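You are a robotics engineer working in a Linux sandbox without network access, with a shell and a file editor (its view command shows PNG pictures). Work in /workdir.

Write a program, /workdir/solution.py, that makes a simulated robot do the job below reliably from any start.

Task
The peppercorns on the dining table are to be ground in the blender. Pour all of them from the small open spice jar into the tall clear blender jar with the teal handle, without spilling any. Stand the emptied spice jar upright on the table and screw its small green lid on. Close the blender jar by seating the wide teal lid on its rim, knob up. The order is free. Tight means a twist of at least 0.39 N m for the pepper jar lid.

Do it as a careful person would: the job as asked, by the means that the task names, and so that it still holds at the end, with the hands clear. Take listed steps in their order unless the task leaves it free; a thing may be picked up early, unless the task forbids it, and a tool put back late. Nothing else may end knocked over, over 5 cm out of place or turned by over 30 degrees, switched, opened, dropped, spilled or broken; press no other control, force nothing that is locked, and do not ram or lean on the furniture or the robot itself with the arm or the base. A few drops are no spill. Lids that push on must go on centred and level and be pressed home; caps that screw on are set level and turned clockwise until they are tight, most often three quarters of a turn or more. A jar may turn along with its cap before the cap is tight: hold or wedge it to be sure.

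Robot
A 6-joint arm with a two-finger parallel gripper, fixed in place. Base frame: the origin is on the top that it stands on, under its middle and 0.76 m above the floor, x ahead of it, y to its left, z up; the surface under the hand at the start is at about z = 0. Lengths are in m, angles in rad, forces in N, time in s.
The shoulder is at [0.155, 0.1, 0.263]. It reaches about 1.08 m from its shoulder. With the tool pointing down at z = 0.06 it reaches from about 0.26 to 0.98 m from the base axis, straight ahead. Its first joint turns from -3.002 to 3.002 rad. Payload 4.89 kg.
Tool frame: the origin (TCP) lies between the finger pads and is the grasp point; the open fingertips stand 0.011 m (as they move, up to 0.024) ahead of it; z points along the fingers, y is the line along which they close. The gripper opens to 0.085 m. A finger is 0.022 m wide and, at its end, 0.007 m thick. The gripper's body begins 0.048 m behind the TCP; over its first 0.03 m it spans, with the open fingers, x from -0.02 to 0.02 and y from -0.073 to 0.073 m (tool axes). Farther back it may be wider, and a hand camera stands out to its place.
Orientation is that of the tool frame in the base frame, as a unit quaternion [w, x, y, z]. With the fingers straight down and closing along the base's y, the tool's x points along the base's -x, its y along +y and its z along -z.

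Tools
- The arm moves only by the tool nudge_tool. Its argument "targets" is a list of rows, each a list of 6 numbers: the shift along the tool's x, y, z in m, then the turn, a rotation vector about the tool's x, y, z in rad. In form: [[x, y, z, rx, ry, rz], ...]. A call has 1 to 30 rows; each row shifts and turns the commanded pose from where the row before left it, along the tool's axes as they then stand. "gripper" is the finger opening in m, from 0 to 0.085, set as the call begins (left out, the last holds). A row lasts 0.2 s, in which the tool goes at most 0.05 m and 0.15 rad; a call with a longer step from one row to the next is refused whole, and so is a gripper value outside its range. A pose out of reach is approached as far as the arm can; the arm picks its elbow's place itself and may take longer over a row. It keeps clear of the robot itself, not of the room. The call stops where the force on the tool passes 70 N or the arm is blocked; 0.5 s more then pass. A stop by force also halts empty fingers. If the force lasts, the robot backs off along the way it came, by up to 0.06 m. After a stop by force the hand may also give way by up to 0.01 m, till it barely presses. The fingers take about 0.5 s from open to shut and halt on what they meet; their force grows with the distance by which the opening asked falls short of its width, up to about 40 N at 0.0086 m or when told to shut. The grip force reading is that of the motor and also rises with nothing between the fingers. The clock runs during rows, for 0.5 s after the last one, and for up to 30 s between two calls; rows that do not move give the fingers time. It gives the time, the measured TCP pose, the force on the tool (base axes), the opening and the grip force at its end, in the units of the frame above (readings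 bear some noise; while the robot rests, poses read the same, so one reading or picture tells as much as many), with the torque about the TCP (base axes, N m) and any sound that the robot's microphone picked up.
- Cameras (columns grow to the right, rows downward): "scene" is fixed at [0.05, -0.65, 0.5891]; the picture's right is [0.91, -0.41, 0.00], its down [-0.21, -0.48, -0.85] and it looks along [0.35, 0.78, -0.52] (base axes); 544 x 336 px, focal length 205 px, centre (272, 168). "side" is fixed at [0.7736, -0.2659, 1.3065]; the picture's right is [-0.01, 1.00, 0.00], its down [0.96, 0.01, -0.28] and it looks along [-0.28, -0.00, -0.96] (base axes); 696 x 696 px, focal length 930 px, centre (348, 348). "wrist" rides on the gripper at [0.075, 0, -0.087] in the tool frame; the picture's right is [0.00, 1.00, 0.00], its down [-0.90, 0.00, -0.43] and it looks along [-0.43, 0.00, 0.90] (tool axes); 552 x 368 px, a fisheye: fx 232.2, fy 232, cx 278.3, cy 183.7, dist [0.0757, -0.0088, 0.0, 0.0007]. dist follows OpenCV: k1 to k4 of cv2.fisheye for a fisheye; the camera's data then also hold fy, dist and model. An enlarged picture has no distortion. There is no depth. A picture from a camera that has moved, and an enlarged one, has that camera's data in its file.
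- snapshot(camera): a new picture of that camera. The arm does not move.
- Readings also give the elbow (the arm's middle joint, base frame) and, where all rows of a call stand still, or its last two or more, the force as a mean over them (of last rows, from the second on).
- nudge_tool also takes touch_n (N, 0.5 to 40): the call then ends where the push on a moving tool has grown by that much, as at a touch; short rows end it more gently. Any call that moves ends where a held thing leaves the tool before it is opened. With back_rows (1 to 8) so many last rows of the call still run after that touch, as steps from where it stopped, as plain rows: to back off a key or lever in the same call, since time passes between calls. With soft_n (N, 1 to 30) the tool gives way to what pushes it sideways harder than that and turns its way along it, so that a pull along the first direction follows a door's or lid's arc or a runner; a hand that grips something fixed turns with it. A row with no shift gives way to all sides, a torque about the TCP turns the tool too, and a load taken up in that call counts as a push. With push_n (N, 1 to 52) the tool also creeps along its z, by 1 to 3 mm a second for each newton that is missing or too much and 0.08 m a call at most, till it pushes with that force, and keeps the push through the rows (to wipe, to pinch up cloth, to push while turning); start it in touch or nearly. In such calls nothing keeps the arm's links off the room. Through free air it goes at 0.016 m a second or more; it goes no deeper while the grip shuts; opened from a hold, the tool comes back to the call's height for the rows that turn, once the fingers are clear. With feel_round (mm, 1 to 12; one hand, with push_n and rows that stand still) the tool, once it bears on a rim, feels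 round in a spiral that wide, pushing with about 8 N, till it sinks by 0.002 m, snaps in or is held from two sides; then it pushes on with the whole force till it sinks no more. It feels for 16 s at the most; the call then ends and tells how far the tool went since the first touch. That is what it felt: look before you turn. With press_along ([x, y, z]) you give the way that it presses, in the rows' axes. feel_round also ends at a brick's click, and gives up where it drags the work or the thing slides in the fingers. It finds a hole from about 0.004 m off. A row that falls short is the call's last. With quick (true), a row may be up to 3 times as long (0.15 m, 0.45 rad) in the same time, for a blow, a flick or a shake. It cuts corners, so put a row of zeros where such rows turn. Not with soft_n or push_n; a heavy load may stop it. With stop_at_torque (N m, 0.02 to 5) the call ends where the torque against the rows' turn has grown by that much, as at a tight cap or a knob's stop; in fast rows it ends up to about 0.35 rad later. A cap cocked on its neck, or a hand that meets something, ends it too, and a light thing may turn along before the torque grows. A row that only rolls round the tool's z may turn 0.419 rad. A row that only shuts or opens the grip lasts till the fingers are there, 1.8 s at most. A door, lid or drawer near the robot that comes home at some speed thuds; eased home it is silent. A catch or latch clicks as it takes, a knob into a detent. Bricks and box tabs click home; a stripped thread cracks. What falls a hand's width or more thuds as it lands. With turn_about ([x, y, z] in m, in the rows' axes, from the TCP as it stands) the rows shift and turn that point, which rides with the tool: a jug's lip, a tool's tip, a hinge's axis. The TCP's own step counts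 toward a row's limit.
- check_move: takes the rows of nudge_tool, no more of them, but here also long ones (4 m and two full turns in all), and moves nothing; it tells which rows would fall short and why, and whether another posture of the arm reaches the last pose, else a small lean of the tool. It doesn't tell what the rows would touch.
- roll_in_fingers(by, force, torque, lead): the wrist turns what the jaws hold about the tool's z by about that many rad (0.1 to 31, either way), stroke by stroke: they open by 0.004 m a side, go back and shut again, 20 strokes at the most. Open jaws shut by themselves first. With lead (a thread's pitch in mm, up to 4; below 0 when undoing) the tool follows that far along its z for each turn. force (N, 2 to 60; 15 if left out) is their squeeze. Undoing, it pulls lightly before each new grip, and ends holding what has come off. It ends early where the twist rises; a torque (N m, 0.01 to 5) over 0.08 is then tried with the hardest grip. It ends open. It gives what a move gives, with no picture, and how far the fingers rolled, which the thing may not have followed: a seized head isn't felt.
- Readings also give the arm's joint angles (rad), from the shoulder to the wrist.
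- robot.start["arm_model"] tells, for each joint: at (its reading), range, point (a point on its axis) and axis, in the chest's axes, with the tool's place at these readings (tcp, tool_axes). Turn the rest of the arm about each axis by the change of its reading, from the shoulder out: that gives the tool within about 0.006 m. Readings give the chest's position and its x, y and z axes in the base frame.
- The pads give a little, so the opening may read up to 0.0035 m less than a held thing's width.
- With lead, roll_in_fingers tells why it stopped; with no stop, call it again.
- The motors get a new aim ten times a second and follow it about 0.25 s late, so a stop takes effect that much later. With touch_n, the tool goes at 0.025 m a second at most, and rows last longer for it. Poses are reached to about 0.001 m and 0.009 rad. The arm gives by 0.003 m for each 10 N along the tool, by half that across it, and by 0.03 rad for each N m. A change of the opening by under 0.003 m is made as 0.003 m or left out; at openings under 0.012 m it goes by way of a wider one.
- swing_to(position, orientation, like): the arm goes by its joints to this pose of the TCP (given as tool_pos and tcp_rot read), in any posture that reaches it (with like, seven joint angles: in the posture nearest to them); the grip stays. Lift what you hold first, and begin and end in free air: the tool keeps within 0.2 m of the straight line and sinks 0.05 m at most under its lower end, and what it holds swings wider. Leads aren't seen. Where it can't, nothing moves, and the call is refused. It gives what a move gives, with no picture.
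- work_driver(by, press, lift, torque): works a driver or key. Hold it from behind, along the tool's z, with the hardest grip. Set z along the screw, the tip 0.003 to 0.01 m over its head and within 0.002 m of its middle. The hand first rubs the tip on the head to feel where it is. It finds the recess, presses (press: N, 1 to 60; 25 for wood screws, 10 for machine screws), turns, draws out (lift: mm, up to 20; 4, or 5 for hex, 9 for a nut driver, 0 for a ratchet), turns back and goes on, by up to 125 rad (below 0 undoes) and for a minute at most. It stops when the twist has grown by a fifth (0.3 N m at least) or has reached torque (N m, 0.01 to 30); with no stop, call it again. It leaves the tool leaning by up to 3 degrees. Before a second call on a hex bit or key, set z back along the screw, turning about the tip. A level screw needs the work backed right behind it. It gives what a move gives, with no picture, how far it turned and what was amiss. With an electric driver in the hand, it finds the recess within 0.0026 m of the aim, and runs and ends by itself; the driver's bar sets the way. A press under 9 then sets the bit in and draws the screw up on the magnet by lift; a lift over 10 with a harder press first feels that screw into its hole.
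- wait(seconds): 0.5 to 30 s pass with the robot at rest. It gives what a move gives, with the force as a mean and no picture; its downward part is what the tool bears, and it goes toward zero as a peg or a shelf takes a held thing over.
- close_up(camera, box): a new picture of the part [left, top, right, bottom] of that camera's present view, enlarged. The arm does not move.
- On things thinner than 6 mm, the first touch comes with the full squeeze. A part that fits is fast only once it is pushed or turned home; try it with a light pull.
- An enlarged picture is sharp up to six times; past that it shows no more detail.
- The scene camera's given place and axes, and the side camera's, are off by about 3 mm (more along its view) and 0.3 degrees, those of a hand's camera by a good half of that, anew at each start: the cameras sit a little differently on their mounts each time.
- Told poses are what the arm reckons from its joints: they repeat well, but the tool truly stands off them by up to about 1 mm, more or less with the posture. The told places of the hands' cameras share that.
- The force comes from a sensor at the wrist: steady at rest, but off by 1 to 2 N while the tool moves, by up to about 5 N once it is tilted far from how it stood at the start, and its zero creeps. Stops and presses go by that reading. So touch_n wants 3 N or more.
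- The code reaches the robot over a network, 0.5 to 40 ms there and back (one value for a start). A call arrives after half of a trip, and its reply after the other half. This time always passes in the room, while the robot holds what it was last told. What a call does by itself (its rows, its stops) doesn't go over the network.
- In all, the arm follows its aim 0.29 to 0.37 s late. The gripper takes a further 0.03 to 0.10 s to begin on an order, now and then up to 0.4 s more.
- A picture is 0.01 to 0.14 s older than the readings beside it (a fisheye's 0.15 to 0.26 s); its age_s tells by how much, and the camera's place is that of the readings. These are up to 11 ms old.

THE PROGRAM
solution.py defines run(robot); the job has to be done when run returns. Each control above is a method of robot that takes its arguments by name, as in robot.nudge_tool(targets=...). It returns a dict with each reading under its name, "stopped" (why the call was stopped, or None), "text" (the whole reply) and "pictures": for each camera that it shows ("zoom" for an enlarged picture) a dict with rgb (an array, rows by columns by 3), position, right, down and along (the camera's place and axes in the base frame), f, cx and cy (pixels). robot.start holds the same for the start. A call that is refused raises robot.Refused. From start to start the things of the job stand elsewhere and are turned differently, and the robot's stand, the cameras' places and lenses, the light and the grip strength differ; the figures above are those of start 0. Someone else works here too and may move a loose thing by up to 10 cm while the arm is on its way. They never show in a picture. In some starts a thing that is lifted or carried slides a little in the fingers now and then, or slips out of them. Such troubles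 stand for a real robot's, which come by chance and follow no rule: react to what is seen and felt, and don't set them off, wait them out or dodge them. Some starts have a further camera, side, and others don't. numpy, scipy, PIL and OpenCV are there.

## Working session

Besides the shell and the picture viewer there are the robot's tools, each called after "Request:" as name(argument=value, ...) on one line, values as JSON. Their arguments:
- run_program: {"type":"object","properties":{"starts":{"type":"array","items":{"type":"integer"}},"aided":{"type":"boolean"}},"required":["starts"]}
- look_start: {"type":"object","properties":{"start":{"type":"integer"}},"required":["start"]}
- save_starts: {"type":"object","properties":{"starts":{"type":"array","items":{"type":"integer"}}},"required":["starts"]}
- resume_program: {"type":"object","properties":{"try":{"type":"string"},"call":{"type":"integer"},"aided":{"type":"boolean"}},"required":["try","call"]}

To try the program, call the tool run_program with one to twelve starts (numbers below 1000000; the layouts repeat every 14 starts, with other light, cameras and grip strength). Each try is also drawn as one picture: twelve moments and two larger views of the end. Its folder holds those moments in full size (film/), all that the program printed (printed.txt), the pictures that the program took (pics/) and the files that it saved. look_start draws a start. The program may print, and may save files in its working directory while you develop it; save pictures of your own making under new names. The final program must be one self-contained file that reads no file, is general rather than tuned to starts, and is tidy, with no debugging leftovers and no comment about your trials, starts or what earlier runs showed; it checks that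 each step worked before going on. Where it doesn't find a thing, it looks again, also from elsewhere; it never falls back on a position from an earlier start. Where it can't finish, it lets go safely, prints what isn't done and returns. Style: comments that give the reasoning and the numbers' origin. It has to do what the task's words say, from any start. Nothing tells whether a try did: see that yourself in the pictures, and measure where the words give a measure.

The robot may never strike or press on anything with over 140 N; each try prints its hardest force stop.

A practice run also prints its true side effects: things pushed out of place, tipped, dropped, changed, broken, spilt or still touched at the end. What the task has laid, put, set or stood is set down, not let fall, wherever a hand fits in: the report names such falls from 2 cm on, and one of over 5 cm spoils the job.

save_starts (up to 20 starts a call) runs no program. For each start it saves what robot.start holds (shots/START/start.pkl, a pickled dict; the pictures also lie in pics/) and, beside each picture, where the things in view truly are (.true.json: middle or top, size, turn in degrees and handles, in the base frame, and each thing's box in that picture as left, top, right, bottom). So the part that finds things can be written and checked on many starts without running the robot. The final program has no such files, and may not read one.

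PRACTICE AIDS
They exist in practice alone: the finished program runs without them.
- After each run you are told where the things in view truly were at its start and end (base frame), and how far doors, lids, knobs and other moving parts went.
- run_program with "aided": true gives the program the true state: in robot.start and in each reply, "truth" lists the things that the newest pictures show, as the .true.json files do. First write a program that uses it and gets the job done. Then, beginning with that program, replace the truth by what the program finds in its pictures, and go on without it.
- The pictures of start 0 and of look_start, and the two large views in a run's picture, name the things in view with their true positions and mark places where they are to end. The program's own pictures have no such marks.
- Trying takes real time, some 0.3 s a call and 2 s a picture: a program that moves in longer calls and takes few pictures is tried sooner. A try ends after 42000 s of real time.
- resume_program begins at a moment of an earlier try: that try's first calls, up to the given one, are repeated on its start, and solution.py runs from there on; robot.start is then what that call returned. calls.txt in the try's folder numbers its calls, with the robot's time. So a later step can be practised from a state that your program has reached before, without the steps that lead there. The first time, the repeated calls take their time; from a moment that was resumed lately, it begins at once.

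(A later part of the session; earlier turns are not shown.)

```bash
cd /workdir; sed -n 1,420p solution.py
```

```text
"""Pours the peppercorns into the blender, screws the spice jar shut and puts the blender's lid on.

Things are found by colour and measured by fitting their round outlines in enlarged pictures. Moves
are chosen among candidates by the room that a model of the arm has. Each step looks again before
it touches anything and checks its result; after a mishap the table is surveyed anew.
"""
import contextlib
import itertools
from collections import namedtuple

import cv2
import numpy as np
from scipy import ndimage
from scipy.spatial.transform import Rotation, Slerp


# ---------------------------------------------------------------- the things

# Sizes in m, as measured in enlarged pictures. `outline` lists the circles (radius, height) that
# bound the coloured part: the ring on the glass jar's neck, the blender's foot, a lid's disc.
Shape = namedtuple("Shape", "name colour outline hollow radius height")
JAR = Shape("spice jar", "green", ((0.03135, 0.0822),), True, 0.034, 0.098)
CAP = Shape("green lid", "green", ((0.0315, 0.001), (0.0313, 0.0137)), False, 0.0315, 0.015)
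CLOSED_JAR = Shape("closed spice jar", "green", ((0.03135, 0.0822), (0.0313, 0.101)), False, 0.034, 0.102)
BLENDER = Shape("blender jar", "teal", ((0.0553, 0.0), (0.0555, 0.027)), False, 0.065, 0.19)
LID = Shape("teal lid", "teal", ((0.0717, 0.008), (0.0719, 0.016)), False, 0.072, 0.043)

# The middle line of the blender's handle: (distance from the jar's axis, height).
HANDLE_BOW = np.array([(0.075, 0.17), (0.095, 0.168), (0.108, 0.155), (0.11, 0.13),
                       (0.108, 0.105), (0.105, 0.08), (0.092, 0.064), (0.072, 0.06)])
NECK_RADIUS = 0.027  # inside the spice jar's mouth

# A lid sinks by `depth` past its vessel's rim if it is centred to within `play`.
Seat = namedtuple("Seat", "vessel depth play")
SEATS = {CAP: Seat(JAR, 0.009, 0.0008), LID: Seat(BLENDER, 0.008, 0.005)}

# The pads close on the thing's axis, `ahead` of the TCP, with their lowest corner `floor` above its foot.
# The jar is held on its straight wall; a lid as deeply as the table, or the disc under its knob, allows.
Grasp = namedtuple("Grasp", "floor ahead opening width")
GRASPS = {
    JAR: Grasp(0.04, 0.003, 0.085, 0.068),
    CAP: Grasp(0.0015, 0.012, 0.079, 0.062),
    LID: Grasp(0.019, 0.012, 0.06, 0.035),
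}


class Trouble(Exception):
    """A step did not go as planned; the message says what was seen or felt."""


class NoRoom(Trouble):
    """No candidate move keeps clear of everything, or the fingers do not get to where it leads."""


# ---------------------------------------------------------------- poses

UP = np.array([0.0, 0.0, 1.0])
DOWN = np.pi / 2  # as a dip: the fingers point straight down
Pose = namedtuple("Pose", "p R")  # of the TCP; with a leading axis, a whole path


def turn(vector):
    return Rotation.from_rotvec(vector).as_matrix()


def heading(azimuth):
    return np.array([np.cos(azimuth), np.sin(azimuth), 0.0])


def unit(vector):
    return vector / np.linalg.norm(vector, axis=-1, keepdims=True)


def at_height(point, z):
    return np.array([point[0], point[1], z])


def apart(a, b):
    """Distance in plan."""
    return float(np.hypot(a[0] - b[0], a[1] - b[1]))


def pointing(azimuth, dip=DOWN):
    """Tool axes with the fingers `dip` below level, closing level, and the camera on top."""
    z = np.cos(dip) * heading(azimuth) - np.sin(dip) * UP
    x = np.sin(dip) * heading(azimuth) + np.cos(dip) * UP
    return np.column_stack([x, np.cross(z, x), z])


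def moved(pose, shift):
    return Pose(pose.p + shift, pose.R)


def drawn_back(pose, distance):
    return moved(pose, -distance * pose.R[:, 2])


def line(*poses):
    """The straight path through poses, in steps of 15 mm or 0.08 rad at most."""
    ps, Rs = [poses[0].p[None]], [poses[0].R[None]]
    for a, b in zip(poses, poses[1:]):
        rotation = Rotation.from_matrix(b.R @ a.R.T).as_rotvec()
        steps = int(max(np.linalg.norm(b.p - a.p) / 0.015, np.linalg.norm(rotation) / 0.08)) + 1
        t = np.arange(1, steps + 1)[:, None] / steps
        ps.append(a.p + t * (b.p - a.p))
        Rs.append(turn(t * rotation) @ a.R)
    return Pose(np.concatenate(ps), np.concatenate(Rs))


def pose_at(path, index):
    return Pose(path.p[index], path.R[index])


# ---------------------------------------------------------------- the arm

class Kinematics:
    """Closed-form model of the arm, in the elbow-up posture in which it starts.

    Joints 2, 3 and 4 have parallel axes, so the arm is a planar chain that stands a fixed
    distance to the left of joint 1. The lengths come from robot.start["arm_model"].
    """

    def __init__(self, start):
        model = start["arm_model"]
        real = [0, 1, 3, 4, 5, 6]  # the model's third entry is a dummy
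        points = np.array(model["point"])[real] + start["chest position"]
        axes = np.array(model["axis"])[real]
        self.base, left = points[0], axes[1]
        self.left_of = (points - self.base) @ left
        flat = points - np.outer(self.left_of, left)
        self.upper, self.fore = np.linalg.norm(np.diff(flat[1:4], axis=0), axis=1)
        self.link = (points[4] - points[5]) @ axes[4]
        wrist = points[4] - self.link * axes[4]
        self.hand = np.linalg.norm(np.array(model["tcp"]) + start["chest position"] - wrist)
        self.limits = np.array(model["range"])[real]
        self.limits[2] = 0.25, 2.79  # a straight elbow is singular; folded further, the arm meets itself
        self.limits[4] = 0.38, np.pi - 0.38  # so is a tool in line with the elbow's axis

    @staticmethod
    def _frame(q1):
        zero = np.zeros_like(q1)
        return np.stack([np.cos(q1), np.sin(q1), zero], -1), np.stack([-np.sin(q1), np.cos(q1), zero], -1)

    def joints(self, pose):
        """Joint angles for a pose or a path; NaN where it is out of reach."""
        x, z = pose.R[..., 0], pose.R[..., 2]
        wrist = pose.p - self.hand * z - self.base
        with np.errstate(invalid="ignore"):
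            q1 = np.arctan2(wrist[..., 1], wrist[..., 0])
            q1 = q1 - np.arcsin(self.left_of[4] / np.hypot(wrist[..., 0], wrist[..., 1]))
            ahead, left = self._frame(q1)
            q5 = np.arccos(np.sum(z * left, -1))
            lean = np.arctan2(-z[..., 2], np.sum(z * ahead, -1))
            link = np.sin(lean)[..., None] * ahead + np.cos(lean)[..., None] * UP
            u, h = np.sum((wrist - self.link * link) * ahead, -1), (wrist - self.link * link)[..., 2]
            q3 = np.arccos((u * u + h * h - self.upper ** 2 - self.fore ** 2) / (2 * self.upper * self.fore))
            q2 = np.arctan2(u, h) - np.arctan2(self.fore * np.sin(q3), self.upper + self.fore * np.cos(q3))
            middle = self.limits[3].mean()
            q4 = (q2 + q3 + np.pi / 2 - lean - middle + np.pi) % (2 * np.pi) + middle - np.pi
            q6 = np.arctan2(np.sum(x * np.cross(link, z), -1), -np.sum(x * link, -1))
        return np.stack([q1, q2, q3, q4, q5, q6], -1)

    def corners(self, q):
        """Where the arm bends, from the shoulder to the wrist."""
        ahead, left = self._frame(q[..., 0])

        def along(angle):
            return np.sin(angle)[..., None] * ahead + np.cos(angle)[..., None] * UP

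        shoulder = self.base + self.left_of[1] * left
        upper_end = shoulder + self.upper * along(q[..., 1])
        elbow = upper_end + (self.left_of[2] - self.left_of[1]) * left
        fore_end = elbow + self.fore * along(q[..., 1] + q[..., 2])
        bend = fore_end + (self.left_of[4] - self.left_of[2]) * left
        wrist = bend + self.link * along(q[..., 1] + q[..., 2] - q[..., 3] + np.pi / 2)
        return shoulder, upper_end, elbow, fore_end, bend, wrist


# ---------------------------------------------------------------- pictures

class Picture:
    """A picture with its camera: a pinhole, or OpenCV's fisheye for the wrist's full view."""

    def __init__(self, data):
        self.rgb = np.asarray(data["rgb"], np.float32)
        self.position = np.asarray(data["position"], float)
        self.axes = np.array([data["right"], data["down"], data["along"]], float)
        self.focal = np.array([data["f"], data.get("fy", data["f"])], float)
        self.middle = np.array([data["cx"], data["cy"]], float)
        self.dist = np.asarray(data["dist"], float) if data.get("model") == "fisheye" else None
        self.size = np.array(self.rgb.shape[1::-1])

    def project(self, points):
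        """Pixel coordinates, measured from the picture's corner."""
        d = (points - self.position) @ self.axes.T
        if self.dist is None:
            return self.middle + self.focal * d[..., :2] / np.maximum(d[..., 2:], 1e-3)
        off = np.maximum(np.linalg.norm(d[..., :2], axis=-1, keepdims=True), 1e-9)
        angle = np.arctan2(off, d[..., 2:])
        bent = angle * (1 + sum(k * angle ** (2 * i + 2) for i, k in enumerate(self.dist)))
        return self.middle + self.focal * bent * d[..., :2] / off

    def shows(self, pixels, margin=1):
        return np.all((pixels >= margin) & (pixels <= self.size - margin), -1)

    @staticmethod
    def sample(image, pixels):
        return ndimage.map_coordinates(image, [pixels[..., 1] - 0.5, pixels[..., 0] - 0.5], order=1, mode="nearest")

    def tint(self, colour):
        """How green, teal or brown each pixel is: 0 on grey, and 0.15 or more on the colour.

        Ratios of the channels leave out the shading; the 30 added keeps the black fingers grey.
        """
        r, g, b = cv2.split(cv2.GaussianBlur(self.rgb, (0, 0), 0.7))
        if colour == "green":
            return (g - np.maximum(b, (r + b) / 2)) / (g + (r + b) / 2 + 30) * 1.5
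        if colour == "teal":
            return np.minimum((g - r) / (g + r + 30), 1.5 * (b - r) / (b + r + 30))
        return (r - g) / (r + g + 30)


def circle(radius, z, count=90):
    angle = np.arange(count) * 2 * np.pi / count
    return np.column_stack([radius * np.cos(angle), radius * np.sin(angle), np.full(count, z)])


CELL = 0.003  # about one pixel of a camera that shows the whole table


def table_grid(z=0.0):
    """A grid over the part of the table that the arm can work on."""
    x, y = np.meshgrid(np.arange(-0.1, 0.9, CELL), np.arange(-0.8, 0.5, CELL), indexing="ij")
    return np.stack([x, y, np.full_like(x, z)], -1)


def plan_view(picture, image, z=0.0):
    """An image of the picture's size, laid out on the grid at height z; NaN where it shows nothing."""
    pixels = picture.project(table_grid(z))
    return np.where(picture.shows(pixels), picture.sample(image, pixels), np.nan).astype(np.float32)


def round_about(plan, radius):
    """For each point of the grid, the values at 24 points on a circle round it."""
    return np.array([np.roll(plan, -np.rint(step / CELL).astype(int), (0, 1)) for step in circle(radius, 0, 24)[:, :2]])


def likeness(picture, shape):
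    """For each point of the grid: the part of the shape's outline, stood there, where its colour ends."""
    tint = np.maximum(picture.tint(shape.colour), -0.05)  # grey against wood is not to count
    score = 0.0
    for radius, z in shape.outline:
        plan = plan_view(picture, tint, z)
        outside = round_about(plan, radius + 0.007)
        if shape.hollow:  # the ring is thinner than a pixel, so it shows only a third of its colour
            step = (round_about(plan, radius) - np.maximum(outside, round_about(plan, radius - 0.01))) / 0.08
        else:
            step = (round_about(plan, radius - 0.005) - outside) / 0.2
        score = np.fmax(score, np.minimum(step, 1))
    return score.mean(0)


def in_sight(picture, centres, radii):
    """For each point of the grid: whether the camera's line to it misses all of some balls."""
    centres = centres - picture.position
    along = unit(table_grid() - picture.position) @ centres.T
    return np.all((along < 0) | (np.sum(centres ** 2, 1) - along ** 2 > radii ** 2), -1)


def likely_places(pictures, shape, arm):
    """The places on the table where the pictures, taken together, look like the shape; the best first.

    What lies behind the balls that cover the arm is left out: its round, pale blue caps would pass for teal.
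    """
    score = sum(ndimage.maximum_filter(likeness(picture, shape) ** 2, 3) * in_sight(picture, *arm)
                for picture in pictures)
    score = ndimage.gaussian_filter(score, 1)
    peaks = (score == ndimage.maximum_filter(score, 21)) & (score > 0.1)  # a jar's width apart; a third of an outline
    return table_grid()[peaks][np.argsort(-score[peaks])]


Fit = namedtuple("Fit", "point R share")


def edges_near(picture, tint, pixels, normals, span):
    """How far outside each pixel, within `span`, the colour ends; and whether it does."""
    offsets = np.arange(-span - 3, span + 3.1, 0.5)
    values = picture.sample(tint, pixels[:, None] + offsets[:, None] * normals[:, None])
    fall = -ndimage.gaussian_filter1d(values, 2, axis=1, order=1, mode="nearest")
    steepest = 6 + np.argmax(fall[:, 6:-6] * (1 - 0.7 * (offsets[6:-6] / span) ** 2), axis=1)
    window = steepest[:, None] + np.arange(-6, 7)
    weight = np.maximum(np.take_along_axis(fall, window, 1), 0)
    distance = (weight ** 2 * offsets[window]).sum(1) / np.maximum((weight ** 2).sum(1), 1e-12)
    return distance, (weight.sum(1) > 0.08) & picture.shows(pixels, 3)  # half the step from a faint colour to grey


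def fit_outline(picture, shape, point, R=np.eye(3), shifts=np.eye(3), tilts=()):
    """Fits the outline of a round thing's coloured part to the edges in a picture.

    `point` is the middle of the thing's foot, known to about 15 mm, and R its axes. The fit may move it
    along `shifts` and turn it round `tilts`. Its share is the part of the outline that lies on an edge.
    Fingers and handles add false edges, so it is tried from several sides, each with a short reach.
    """
    tint = picture.tint(shape.colour)
    rings = np.vstack([circle(r, z) for r, z in shape.outline])
    pivot = rings.mean(0)
    model, shifts = rings - pivot, np.array(shifts)
    scale = picture.focal[0] / np.linalg.norm(point + R @ pivot - picture.position)  # pixels a metre
    likely_step = np.array([0.003] * len(shifts) + [0.03] * len(tilts))  # damps what few edges leave undecided

    def refined(centre, R):
        for reach in (0.007, 0.005, 0.003, 0, 0):
            points = centre + model @ R.T
            hull = cv2.convexHull(picture.project(points).astype(np.float32), returnPoints=False)[:, 0]
            points = points[hull]
            pixels = picture.project(points)
            along = picture.project(points + 1e-3 * np.cross(UP, model[hull]) @ R.T) - pixels
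            normals = along[:, ::-1] * [1, -1] / np.maximum(np.linalg.norm(along, axis=1, keepdims=True), 1e-9)
            normals *= np.sign(np.sum(normals * (pixels - pixels.mean(0)), axis=1, keepdims=True))
            span = max(reach * scale, 4)
            error, seen = edges_near(picture, tint, pixels, normals, span)
            motions = [*shifts, *(np.cross(axis, points - centre) for axis in tilts)]
            J = np.column_stack([np.sum((picture.project(points + 1e-4 * motion) - pixels) * normals, 1) / 1e-4
                                 for motion in motions])
            change = np.zeros(len(motions))
            for width in np.geomspace(span, span / 5, 5):  # least squares that heeds outliers less and less
                weighted = J.T * seen / (1 + ((error - J @ change) / width) ** 2) ** 2
                change = np.linalg.solve(weighted @ J + np.diag((width / likely_step) ** 2), weighted @ error)
            centre = centre + change[:len(shifts)] @ shifts
            if len(tilts):
                R = turn(change[len(shifts):] @ np.array(tilts)) @ R
        share = np.mean(seen & (np.abs(error - J @ change) < max(1.2, 0.0007 * scale)))
        return Fit(centre - R @ pivot, R, float(share))

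    starts = np.vstack([np.zeros(3), circle(0.009, 0, 8) @ picture.axes @ shifts.T @ shifts])
    return max((refined(point + R @ pivot + start, R) for start in starts), key=lambda fit: fit.share)


def handle_azimuth(pictures, foot):
    """Which way the blender's handle stands out: where its bow is teal and the air beside it is not."""
    azimuths = np.arange(120) * np.pi / 60
    score = 0.0
    out = np.array([heading(a) for a in azimuths])[:, None]
    bow = foot + HANDLE_BOW[:, :1] * out + HANDLE_BOW[:, 1:] * UP
    for picture in pictures:
        tint = np.clip(picture.tint("teal"), 0, 0.3)
        pixels = picture.project(bow)
        along = np.gradient(pixels, axis=1)
        across = along[..., ::-1] * [1, -1] / np.maximum(np.linalg.norm(along, axis=-1, keepdims=True), 1e-9)
        across *= 0.02 * picture.focal[0] / np.linalg.norm(bow - picture.position, axis=-1, keepdims=True)
        on, left, right = (picture.sample(tint, pixels + k * across) for k in (0, 1, -1))
        score += np.mean((2 * on - left - right) * picture.shows(pixels), 1)
    return azimuths[np.argmax(score)] if score.max() > 0.25 else None  # a bow in plain view gives 0.3 to 0.6


def brightness(picture, points):
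    """On a log scale, where a difference is a contrast whatever the light."""
    return np.log(picture.sample(picture.rgb[..., 1], picture.project(points)) + 10)


def shows_peppercorns(picture, foot):
    """Whether the jar's floor, seen from above, has a spot that is paler than all round it at 3 mm."""
    x, y = np.meshgrid(*[np.arange(-0.04, 0.04, 0.0005)] * 2)
    floor = ndimage.gaussian_filter(brightness(picture, foot + np.stack([x, y, np.full_like(x, 0.007)], -1)), 2)
    around = np.max([np.roll(floor, np.rint(step).astype(int), (0, 1)) for step in circle(6, 0, 8)[:, :2]], 0)
    return (floor - around)[np.hypot(x, y) < 0.03].max() > 0.2  # a corn gives 0.4, shadows and glints 0.05


def shows_underside(picture, foot):
    """Whether the green lid lies open side up: its far edge is then a bright rim over a dark inner wall."""
    ring = circle(1, 0)
    far = ring[ring @ (foot - picture.position) > 0.4 * apart(foot, picture.position)]
    radii = np.linspace(0.022, 0.031, 10)
    outward = np.array([np.median(brightness(picture, foot + CAP.height * UP + radius * far)) for radius in radii])
    return max(outward[3:] - outward[:-3]) > 0.6  # the underside gives over 1, the flat top about 0.1


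# ---------------------------------------------------------------- the robot

ROW_TIME = 0.2


class Arm:
    """The robot's controls, in terms of poses in the base frame."""

    def __init__(self, robot):
        self.robot, self.reading = robot, robot.start
        self.kinematics = Kinematics(robot.start)
        self.first_pose = self.pose
        self.cameras = {name: Picture(data) for name, data in robot.start["pictures"].items()}
        self.settled = True

    @property
    def pose(self):
        w, x, y, z = self.reading["tcp_rot"]
        return Pose(np.array(self.reading["tool_pos"]), Rotation.from_quat([x, y, z, w]).as_matrix())

    @property
    def opening(self):
        return self.reading["gripper_width"]

    @property
    def twist(self):
        """The torque about the upright; turning a lid clockwise makes it positive."""
        return self.reading["ft_torque"][2]

    def nudge(self, rows, **options):
        """Runs rows, 30 to a call. Returns whether the touch or the twist that was asked for came."""
        for first in range(0, len(rows), 30):
            self.reading = self.robot.nudge_tool(targets=np.asarray(rows[first:first + 30], float).tolist(), **options)
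            self.settled = False
            stopped = self.reading["stopped"]
            if stopped and "asked" in stopped:
                return True
            if stopped:
                raise Trouble(f"the arm stopped: {stopped}")
        return False

    def follow(self, path, speed=0.22, spin=0.7, **options):
        """Goes along a path that begins where the tool is, at up to `speed` m/s and `spin` rad/s."""
```

```bash
cd /workdir; sed -n 420,840p solution.py
```

```text
        """Goes along a path that begins where the tool is, at up to `speed` m/s and `spin` rad/s."""
        turns = Rotation.from_matrix(path.R)
        times = np.maximum(np.linalg.norm(np.diff(path.p, axis=0), axis=1) / speed,
                           (turns[:-1].inv() * turns[1:]).magnitude() / spin)
        times = np.concatenate([[0], np.cumsum(times + 1e-6)])
        at = np.linspace(0, times[-1], int(times[-1] / ROW_TIME) + 2)
        p, R = np.column_stack([np.interp(at, times, axis) for axis in path.p.T]), Slerp(times, turns)(at)
        rows = np.hstack([R[:-1].inv().apply(np.diff(p, axis=0)), (R[:-1].inv() * R[1:]).as_rotvec()])
        touched = self.nudge(rows, **options)
        if not touched and np.linalg.norm(self.pose.p - path.p[-1]) > 0.012:
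            raise Trouble("the arm fell short of its aim")
        return touched

    def go(self, *poses, **options):
        return self.follow(line(self.pose, *poses), **options)

    def lower(self, depth):
        """Goes straight down until a light touch; 4 N is just over what the moving sensor can tell."""
        return self.go(moved(self.pose, -depth * UP), speed=0.01, touch_n=4)

    def press(self, force):
        """Builds up a push of over 52 N, the most that push_n gives, in steps of about 4 N of the arm's give."""
        self.nudge(np.zeros((8, 6)), push_n=52)
        for _ in range(5):
            if self.reading["wrist_force"][2] < force:
                self.nudge([[0, 0, 0.0015, 0, 0, 0], [0] * 6])

    def lift(self, height):
        self.go(moved(self.pose, height * UP), speed=0.08)

    def grip(self, opening):
        self.nudge(np.zeros((3, 6)), gripper=opening)

    def wait(self, seconds=0.5):
        self.reading = self.robot.wait(seconds=seconds)
        self.settled = True

    def settle(self):
        """The arm follows 0.37 s late and the fisheye's picture is 0.26 s old: more than a call's last 0.5 s."""
        if not self.settled:
            self.wait()

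    def snapshot(self, camera):
        self.settle()
        return Picture(self.robot.snapshot(camera=camera)["pictures"][camera])

    def close_up(self, camera, points, margin):
        """An enlarged picture of the points and `margin` m round them; None if they are out of view."""
        self.settle()
        lens = self.cameras[camera]
        if camera == "wrist":  # it rides on the tool, so its first picture serves for any pose
            points = self.first_pose.p + (points - self.pose.p) @ self.pose.R @ self.first_pose.R.T
        pixels = lens.project(points)
        if lens.shows(pixels).mean() < 0.8:
            return None
        middle = (pixels.min(0) + pixels.max(0)) / 2
        distance = np.linalg.norm(points.mean(0) - lens.position)
        half = np.ptp(pixels, axis=0).max() / 2 + margin * lens.focal[0] / distance
        box = np.clip([middle - half - 2, middle + half + 2], 0, lens.size).astype(int)
        return Picture(self.robot.close_up(camera=camera, box=box.ravel().tolist())["pictures"]["zoom"])


# ---------------------------------------------------------------- room to move

Held = namedtuple("Held", "shape foot dip")  # its foot in the tool frame; the tool's dip when it is upright

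# The robot's mounting plate (two corners) and the post on it (x, y, radius, top), as the scene camera shows them.
PLATE = np.array([(-0.12, -0.21, 0.07), (0.152, 0.135, 0.1)])
POST = (-0.085, -0.167, 0.035, 2.0)
AMPLE, ENOUGH = 0.025, 0.006  # gaps in m: one that is worth no detour, and one just over the errors of measuring


def axis_in_tool(dip):
    """The upright, in the axes of a tool that points `dip` below level."""
    return np.array([np.cos(dip), 0.0, -np.sin(dip)])


def hand_balls(opening, held):
    """Balls (x, y, z, radius) that cover the hand and its load, in the tool frame.

    The fingers, knuckles and camera are where the robot's description puts them.
    """
    side, tip = opening / 2, fingertips(opening)
    finger = [(0.005, side + 0.004, tip - 0.006, 0.007), (-0.005, side + 0.004, tip - 0.006, 0.007),
              (0, side + 0.006, tip - 0.022, 0.013), (0, side + 0.012, tip - 0.045, 0.017),
              (0, max(side + 0.012, 0.045), -0.063, 0.021), (0, 0.03, -0.09, 0.028)]
    body = [(0, 0, -0.068, 0.022), (0, 0, -0.11, 0.04), (0, 0, -0.15, 0.045), (0, 0, -0.19, 0.045),
            (0.082, 0, -0.1, 0.03), (0.045, 0, -0.12, 0.025), (-0.048, 0, -0.105, 0.022)]
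    balls = [np.array(finger), np.array(finger) * [1, -1, 1, 1], np.array(body)]
    if held:
        upright = pointing(0, held.dip)
        for z in np.arange(0.009, held.shape.height, 0.04):
            rim = held.foot + circle(held.shape.radius - 0.008, z, 20) @ upright
            balls.append(np.column_stack([rim, np.full(len(rim), 0.009)]))
    return np.vstack(balls)


def fingertips(opening):
    """How far the fingertips stand ahead of the TCP; they swing forward as they close."""
    return np.interp(opening, [0.033, 0.045, 0.062, 0.085], [0.023, 0.0217, 0.018, 0.011])


def arm_balls(kinematics, q):
    """Centres and radii of balls along the arm, from the shoulder's housing to the wrist."""
    shoulder, upper_end, elbow, fore_end, bend, wrist = kinematics.corners(q)
    centres = [shoulder + t * (upper_end - shoulder) for t in (0, 0.2, 0.4, 0.6, 0.8, 1)]
    centres += [elbow + t * (fore_end - elbow) for t in (0, 0.2, 0.4, 0.6, 0.8, 1)]
    centres += [bend, (bend + wrist) / 2, wrist]
    return np.stack(centres, -2), np.array([0.087, 0.075] + [0.065] * 5 + [0.05] * 4 + [0.06] * 4)


def smallest_gaps(kinematics, path, balls, columns):
    """The least gaps along a path: the arm's and the hand's to the table, the robot and columns
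    (x, y, radius, top), and the joints' to their ends. All are -1 where the arm cannot follow.
    """
    q = kinematics.joints(path)
    if np.isnan(q).any() or np.abs(np.diff(q, axis=0)).max(initial=0) > 0.5:
        return np.full(3, -1.0)

    def to_surroundings(centres, radii):
        x, y, z = (centres[..., i, None] for i in range(3))
        beside = np.maximum(np.hypot(x - columns[:, 0], y - columns[:, 1]) - columns[:, 2], 0)
        to_columns = np.hypot(beside, np.maximum(z - columns[:, 3], 0)).min(-1) - radii
        to_table = AMPLE + 5 * (centres[..., 2] - radii)  # its height is exact, so any gap at all is ample
        return min(to_columns.min(), to_table.min())

    arm, radii = arm_balls(kinematics, q)
    hand = path.p[:, None] + balls[:, :3] @ np.swapaxes(path.R, 1, 2)
    to_plate = np.linalg.norm(hand - np.clip(hand, *PLATE), axis=-1) - balls[:, 3]
    to_upper_arm = np.linalg.norm(hand[:, :, None] - arm[:, None, :6], axis=-1) - radii[:6] - balls[:, 3:]
    to_ends = np.minimum(q - kinematics.limits[:, 0], kinematics.limits[:, 1] - q).min()
    return np.array([to_surroundings(arm, radii),
                     min(to_surroundings(hand, balls[:, 3]), to_plate.min(), to_upper_arm.min()),
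                     ENOUGH + 0.5 * (to_ends - 0.07)])  # 0.07 rad leaves room to correct an aim by 15 mm


def routes(start, goal):
    """Paths from pose to pose, the short ones first. They keep a load upright if both poses do."""
    half_turn = turn(Rotation.from_matrix(goal.R @ start.R.T).as_rotvec() / 2)
    yield line(start, goal)
    yield line(start, Pose(at_height((start.p + goal.p) / 2, max(start.p[2], goal.p[2])), half_turn @ start.R), goal)
    for bulge, other_way, height in itertools.product((0, 0.15), (0, np.pi), (0, 0.17, 0.28, 0.4)):
        height = max(height, start.p[2], goal.p[2])
        middle = at_height((start.p + goal.p) / 2, 0)
        middle += bulge * unit(middle)  # round the robot's own body
        yield line(start, Pose(at_height(start.p, height), start.R),
                   Pose(at_height(middle, height), turn(other_way * UP) @ half_turn @ start.R),
                   Pose(at_height(goal.p, height), goal.R), goal)


# ---------------------------------------------------------------- what stands where

FITS = 0.45  # the share of a half hidden outline; edges that fit by chance give up to 0.4
ASTRAY = 0.015  # more than any camera errs by: someone has moved the thing


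def outline_points(shape, foot, R=np.eye(3)):
    return foot + np.vstack([circle(r, z, 16) for r, z in shape.outline]) @ R.T


class Table:
    """Where the things were last seen. Its methods look with the cameras and never move the arm."""

    def __init__(self, arm):
        self.arm = arm
        self.cameras = [name for name in ("wrist", "scene", "side") if name in arm.cameras]  # most exact first
        self.places = {}  # the middle of each standing thing's foot
        self.handle = None  # its azimuth, once seen
        self.height_error = 0.0  # how high the wrist camera, from close by, last saw the table
        self.clutter = np.zeros((0, 4))
        self.wood = np.zeros(table_grid().shape[:2], bool)

    def snapshots(self):
        return [self.arm.snapshot(camera) for camera in self.cameras]

    def measure(self, shape, guess, camera="wrist", least_share=FITS):
        """The foot of the thing if it stands upright within 15 mm of the guess, else None.

        The outline's size gives its distance, and so a height that tells it from a look-alike.
        """
        picture = self.arm.close_up(camera, outline_points(shape, guess), 0.018)
        if picture is None:
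            return None
        foot, _, share = fit_outline(picture, shape, guess)
        sight = foot - picture.position
        distance = np.linalg.norm(sight)
        if share < least_share or abs(foot[2] - guess[2]) > 0.009 + 0.02 * distance:  # the mount's error; 2% of size
            return None
        face = picture.sample(picture.tint("green"), picture.project(foot + circle(0.012, CAP.height)))
        if shape == CAP and np.median(face) < 0.05:  # the jar's ring has the same outline
            return None
        if distance > 0.3:  # from afar, the height that it stands at gives the distance better than its size does
            return at_height(foot + sight * (guess[2] - foot[2]) / sight[2], guess[2])
        if guess[2] == 0:
            self.height_error = foot[2]
        return foot - self.height_error * UP

    def confirm(self, shape, guess):
        """Whether some camera shows the thing near the guess; if so, its place is noted."""
        for camera in self.cameras:
            foot = self.measure(shape, guess, camera)
            if foot is not None:
                # A fixed camera is off by up to 12 mm, so it only tells of greater changes.
                if camera == "wrist" or shape not in self.places or apart(foot, self.places[shape]) > 0.012:
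                    self.places[shape] = foot
                return True
        return False

    def is_on_vessel(self, lid):
        return lid in self.places and self.places[lid][2] > 0

    def locate(self, shape, pictures=None):
        """Whether the thing is in sight: at its last place, anywhere on the table, or on its vessel if a lid."""
        if shape in self.places and self.confirm(shape, self.places[shape]):
            return True
        if any(seat.vessel == shape and self.is_on_vessel(lid) for lid, seat in SEATS.items()):
            return True  # hidden under its lid
        pictures = pictures or self.snapshots()
        others = [foot for other, foot in self.places.items() if other != shape]
        centres, radii = arm_balls(self.arm.kinematics, self.arm.kinematics.joints(self.arm.pose))
        guesses = likely_places(pictures, shape, (centres, radii + 0.02))  # the caps stand out of the balls
        guesses = [guess for guess in guesses if all(apart(guess, foot) > 0.04 for foot in others)][:4]
        if shape in SEATS and SEATS[shape].vessel in self.places:
            vessel, depth, _ = SEATS[shape]
            guesses.append(at_height(self.places[vessel], vessel.height - depth / 2))
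        found = any(self.confirm(shape, guess) for guess in guesses)
        if found and shape == BLENDER:
            self.handle = handle_azimuth(pictures, self.places[shape])
        return found

    def is_seen_elsewhere(self, shape):
        before = self.places[shape]
        return self.locate(shape) and apart(before, self.places[shape]) > ASTRAY

    def is_disturbed(self, near, but):
        """Whether a thing has been moved that may now be in the way of the hand at `near`."""
        before = dict(self.places)
        astray = [shape for shape, foot in before.items()  # it is moved by up to 0.1 m, and the hand spans as much
                  if shape != but and apart(foot, near) < shape.radius + 0.2 and self.is_seen_elsewhere(shape)]
        self.places.update({shape: before[shape] for shape in before.keys() - astray})  # a glance is less exact
        return bool(astray)

    def survey(self, shapes):
        """Locates the things and maps the rest of the table. Returns those that are not in sight."""
        pictures = self.snapshots()
        missing = [shape for shape in shapes if not self.locate(shape, pictures)]
        if self.handle is None and BLENDER in self.places:
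            self.handle = handle_azimuth(pictures, self.places[BLENDER])

        # What one camera cannot see behind a tall thing or for glare, another shows as wood.
        # Whatever is left as an island in the wood, and is wider than 2 cm, is crockery or cutlery.
        grid = table_grid()
        wood = np.any([plan_view(picture, picture.tint("brown")) > 0.08 for picture in pictures], 0)
        for shape, foot in self.places.items():
            wood |= np.linalg.norm(grid[..., :2] - foot[:2], axis=-1) < shape.radius + 0.015
        islands = ndimage.binary_opening(ndimage.binary_fill_holes(wood | self.wood) & ~wood, iterations=3)
        self.wood = (wood | self.wood) & ~islands
        teal = np.any([plan_view(picture, picture.tint("teal")) > 0.15 for picture in pictures], 0)
        outlines = cv2.findContours(islands.astype(np.uint8), cv2.RETR_EXTERNAL, cv2.CHAIN_APPROX_NONE)[0]
        clutter = []
        for outline in outlines:
            cells = outline[::4, 0, 1], outline[::4, 0, 0]
            top = 0.09 if teal[cells].mean() > 0.3 else 0.028  # a teal mug; or a plate or a spoon
            clutter += [(x, y, 0.004, top) for x, y, _ in grid[cells]]
        self.clutter = np.array(clutter).reshape(-1, 4)
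        return missing

    def columns(self, but=()):
        """Everything on the table, as upright columns (x, y, radius, top)."""
        columns = [POST]
        for shape, foot in self.places.items():
            if shape not in but:
                columns.append((*foot[:2], shape.radius, foot[2] + shape.height))
            if shape == BLENDER and self.handle is None:
                columns.append((*foot[:2], 0.122, 0.18))
            elif shape == BLENDER:
                columns += [(*(foot + out * heading(self.handle))[:2], 0.014, 0.18) for out in (0.085, 0.108)]
        return np.vstack([columns, self.clutter])

    def free_spots(self, shape, near):
        """Bare places for a thing, close to `near` and with room for the hand round them; the best first."""
        grid = table_grid()
        room = ndimage.distance_transform_edt(self.wood) * CELL
        for other in self.places.keys() - {shape}:
            berth = 0.15 if other == BLENDER else other.radius  # its handle, and the camera's swing at its height
            room = np.minimum(room, np.linalg.norm(grid[..., :2] - self.places[other][:2], axis=-1) - berth)
        room -= shape.radius
        score = np.minimum(room, 0.045) - 0.6 * np.linalg.norm(grid[..., :2] - near[:2], axis=-1)
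        score[room < 0.008] = -np.inf  # 45 mm is room for the knuckles, 8 mm for a fingertip
        spots = []
        while len(spots) < 4 and np.isfinite(score.max()):
            spots.append(grid[np.unravel_index(np.argmax(score), score.shape)])
            score[np.linalg.norm(grid - spots[-1], axis=-1) < 0.035] = -np.inf
        return spots


# ---------------------------------------------------------------- moving, taking and setting down

AZIMUTHS = np.arange(24) * np.pi / 12
LID_DIPS = np.radians([90, 72, 55, 42])  # near the robot, only a leaning tool keeps the shoulder off the blender
HOVER = 0.08  # a grasp begins this far back, with the fingertips clear of every one of the things

# Poses (x, y, z, azimuth) from which the wrist camera overlooks the arm's half of the table.
LOOKOUTS = [(0.38, -0.22, 0.48, 2.3), (0.5, -0.42, 0.4, 2.3), (0.5, 0.1, 0.42, -2.6), (0.62, -0.2, 0.4, 3.1)]

Option = namedtuple("Option", "path choice penalty")


def ideal_hold(shape, dip):
    """How a thing sits in the fingers when it has been taken as GRASPS says; a finger is 22 mm wide."""
    floor, ahead, _, width = GRASPS[shape]
    height = floor + 0.011 * abs(np.cos(dip)) + (fingertips(width) - ahead) * np.sin(dip)
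    return Held(shape, [0, 0, ahead] - height * axis_in_tool(dip), dip)


def holding(held, foot, azimuth):
    """The tool's pose when the held thing stands upright with its foot there."""
    R = pointing(azimuth, held.dip)
    return Pose(foot - R @ held.foot, R)


class Hand:
    """Moves the tool clear of everything on the table, and takes, carries and sets down things."""

    def __init__(self, robot):
        self.arm = Arm(robot)
        self.table = Table(self.arm)
        self.places = self.table.places
        self.kinematics = self.arm.kinematics
        self.held = None

    # ---- finding a way

    def gaps(self, path, but=(), opening=None, held=None):
        balls = hand_balls(opening or self.arm.opening, held or self.held)
        return smallest_gaps(self.kinematics, path, balls, self.table.columns(but))

    def travel(self, goal):
        """Takes the shortest path that has as much room as its ends. Returns False if no path has enough."""
        here = self.gaps(line(self.arm.pose))
        needed = np.clip(here - 0.001, -0.5, ENOUGH)
        wanted = np.minimum(np.minimum(here, self.gaps(line(goal))), AMPLE) - 0.002
        best, best_margin = None, -np.inf
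        for path in routes(self.arm.pose, goal):
            room = self.gaps(path)
            if np.all(room > needed) and min(room - wanted) > best_margin:
                best, best_margin = path, min(room - wanted)
                if best_margin >= 0:
                    break
        if best is not None:
            self.arm.follow(best, speed=0.15 if self.held else 0.22)  # gently, so that the peppercorns stay at rest
        return best is not None

    def start_on(self, options, purpose, but=(), opening=None):
        """Goes to the start of the option that has most room for the least travel, and returns its choice.

        Room comes first: a gap of half the ample one counts as much as 15 rad of the joints' travel.
        """
        q = self.kinematics.joints(self.arm.pose)
        ranked = []
        for option in options:
            room = self.gaps(option.path, but, opening)
            if room.min() > ENOUGH:
                travel = np.nansum(np.abs(self.kinematics.joints(pose_at(option.path, 0)) - q))
                ranked.append((0.1 * travel + option.penalty - 3 * np.minimum(room / AMPLE, 1).sum(), option))
        for _, option in sorted(ranked, key=lambda entry: entry[0]):
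            if self.travel(pose_at(option.path, 0)):
                return option.choice
        raise NoRoom(f"there is no room to {purpose}")

    # ---- looking

    def lookouts(self):
        """Goes from lookout to lookout; each turn of a loop over this finds the hand at another."""
        for x, y, z, azimuth in LOOKOUTS:
            if self.travel(Pose(np.array([x, y, z]), pointing(azimuth, self.held.dip if self.held else DOWN))):
                yield

    def survey(self, shapes, needed):
        """Locates the things from here, and from elsewhere as long as a needed one is missing."""
        for _ in itertools.chain([None], self.lookouts()):
            shapes = self.table.survey(shapes)
            if not set(shapes) & set(needed):
                return
        raise Trouble("no camera shows the " + " or the ".join(shape.name for shape in shapes))

    def has_moved(self, shape):
        """Looks for a thing again; whether it has moved too far for what was planned round it."""
        before, here = self.places[shape], self.arm.pose
        if self.table.locate(shape):
            return apart(before, self.places[shape]) > ASTRAY
        self.survey([shape], [shape])
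        return apart(before, self.places[shape]) > ASTRAY or not self.travel(here)

    def reach(self, shape, options, purpose, but=(), opening=None):
        """Like start_on, but the options are made anew if the thing, or one near it, has moved meanwhile."""
        for _ in range(5):
            choice = self.start_on(options(), purpose, but, opening)
            astray = shape in self.places and self.has_moved(shape)  # a thing in the hand has no place
            if not astray and not self.table.is_disturbed(self.arm.pose.p, shape):
                return choice
        raise Trouble(f"the things do not stay in place long enough to {purpose}")

    def look_at(self, shape, aside):
        """A close picture from above, with the TCP `aside` behind the thing; the camera is 75 mm ahead of it."""
        def options():
            over = self.places[shape] + (shape.height + 0.075) * UP
            return [Option(line(Pose(over - aside * heading(azimuth), pointing(azimuth))), None, 0)
                    for azimuth in AZIMUTHS]

        self.reach(shape, options, f"look at the {shape.name}")
        return self.arm.close_up("wrist", outline_points(shape, self.places[shape]), 0.01)

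    def inspect_load(self):
        """Measures how the thing sits in the fingers, where it can slide, or swing about their line."""
        self.arm.settle()
        (shape, foot, dip), pose = self.held, self.arm.pose
        if not self.grips(shape):
            raise Trouble(f"the {shape.name} is not in the fingers")
        foot, R = pose.p + pose.R @ foot, pose.R @ pointing(0, dip).T
        picture = self.arm.close_up("wrist", outline_points(shape, foot, R), 0.018)
```

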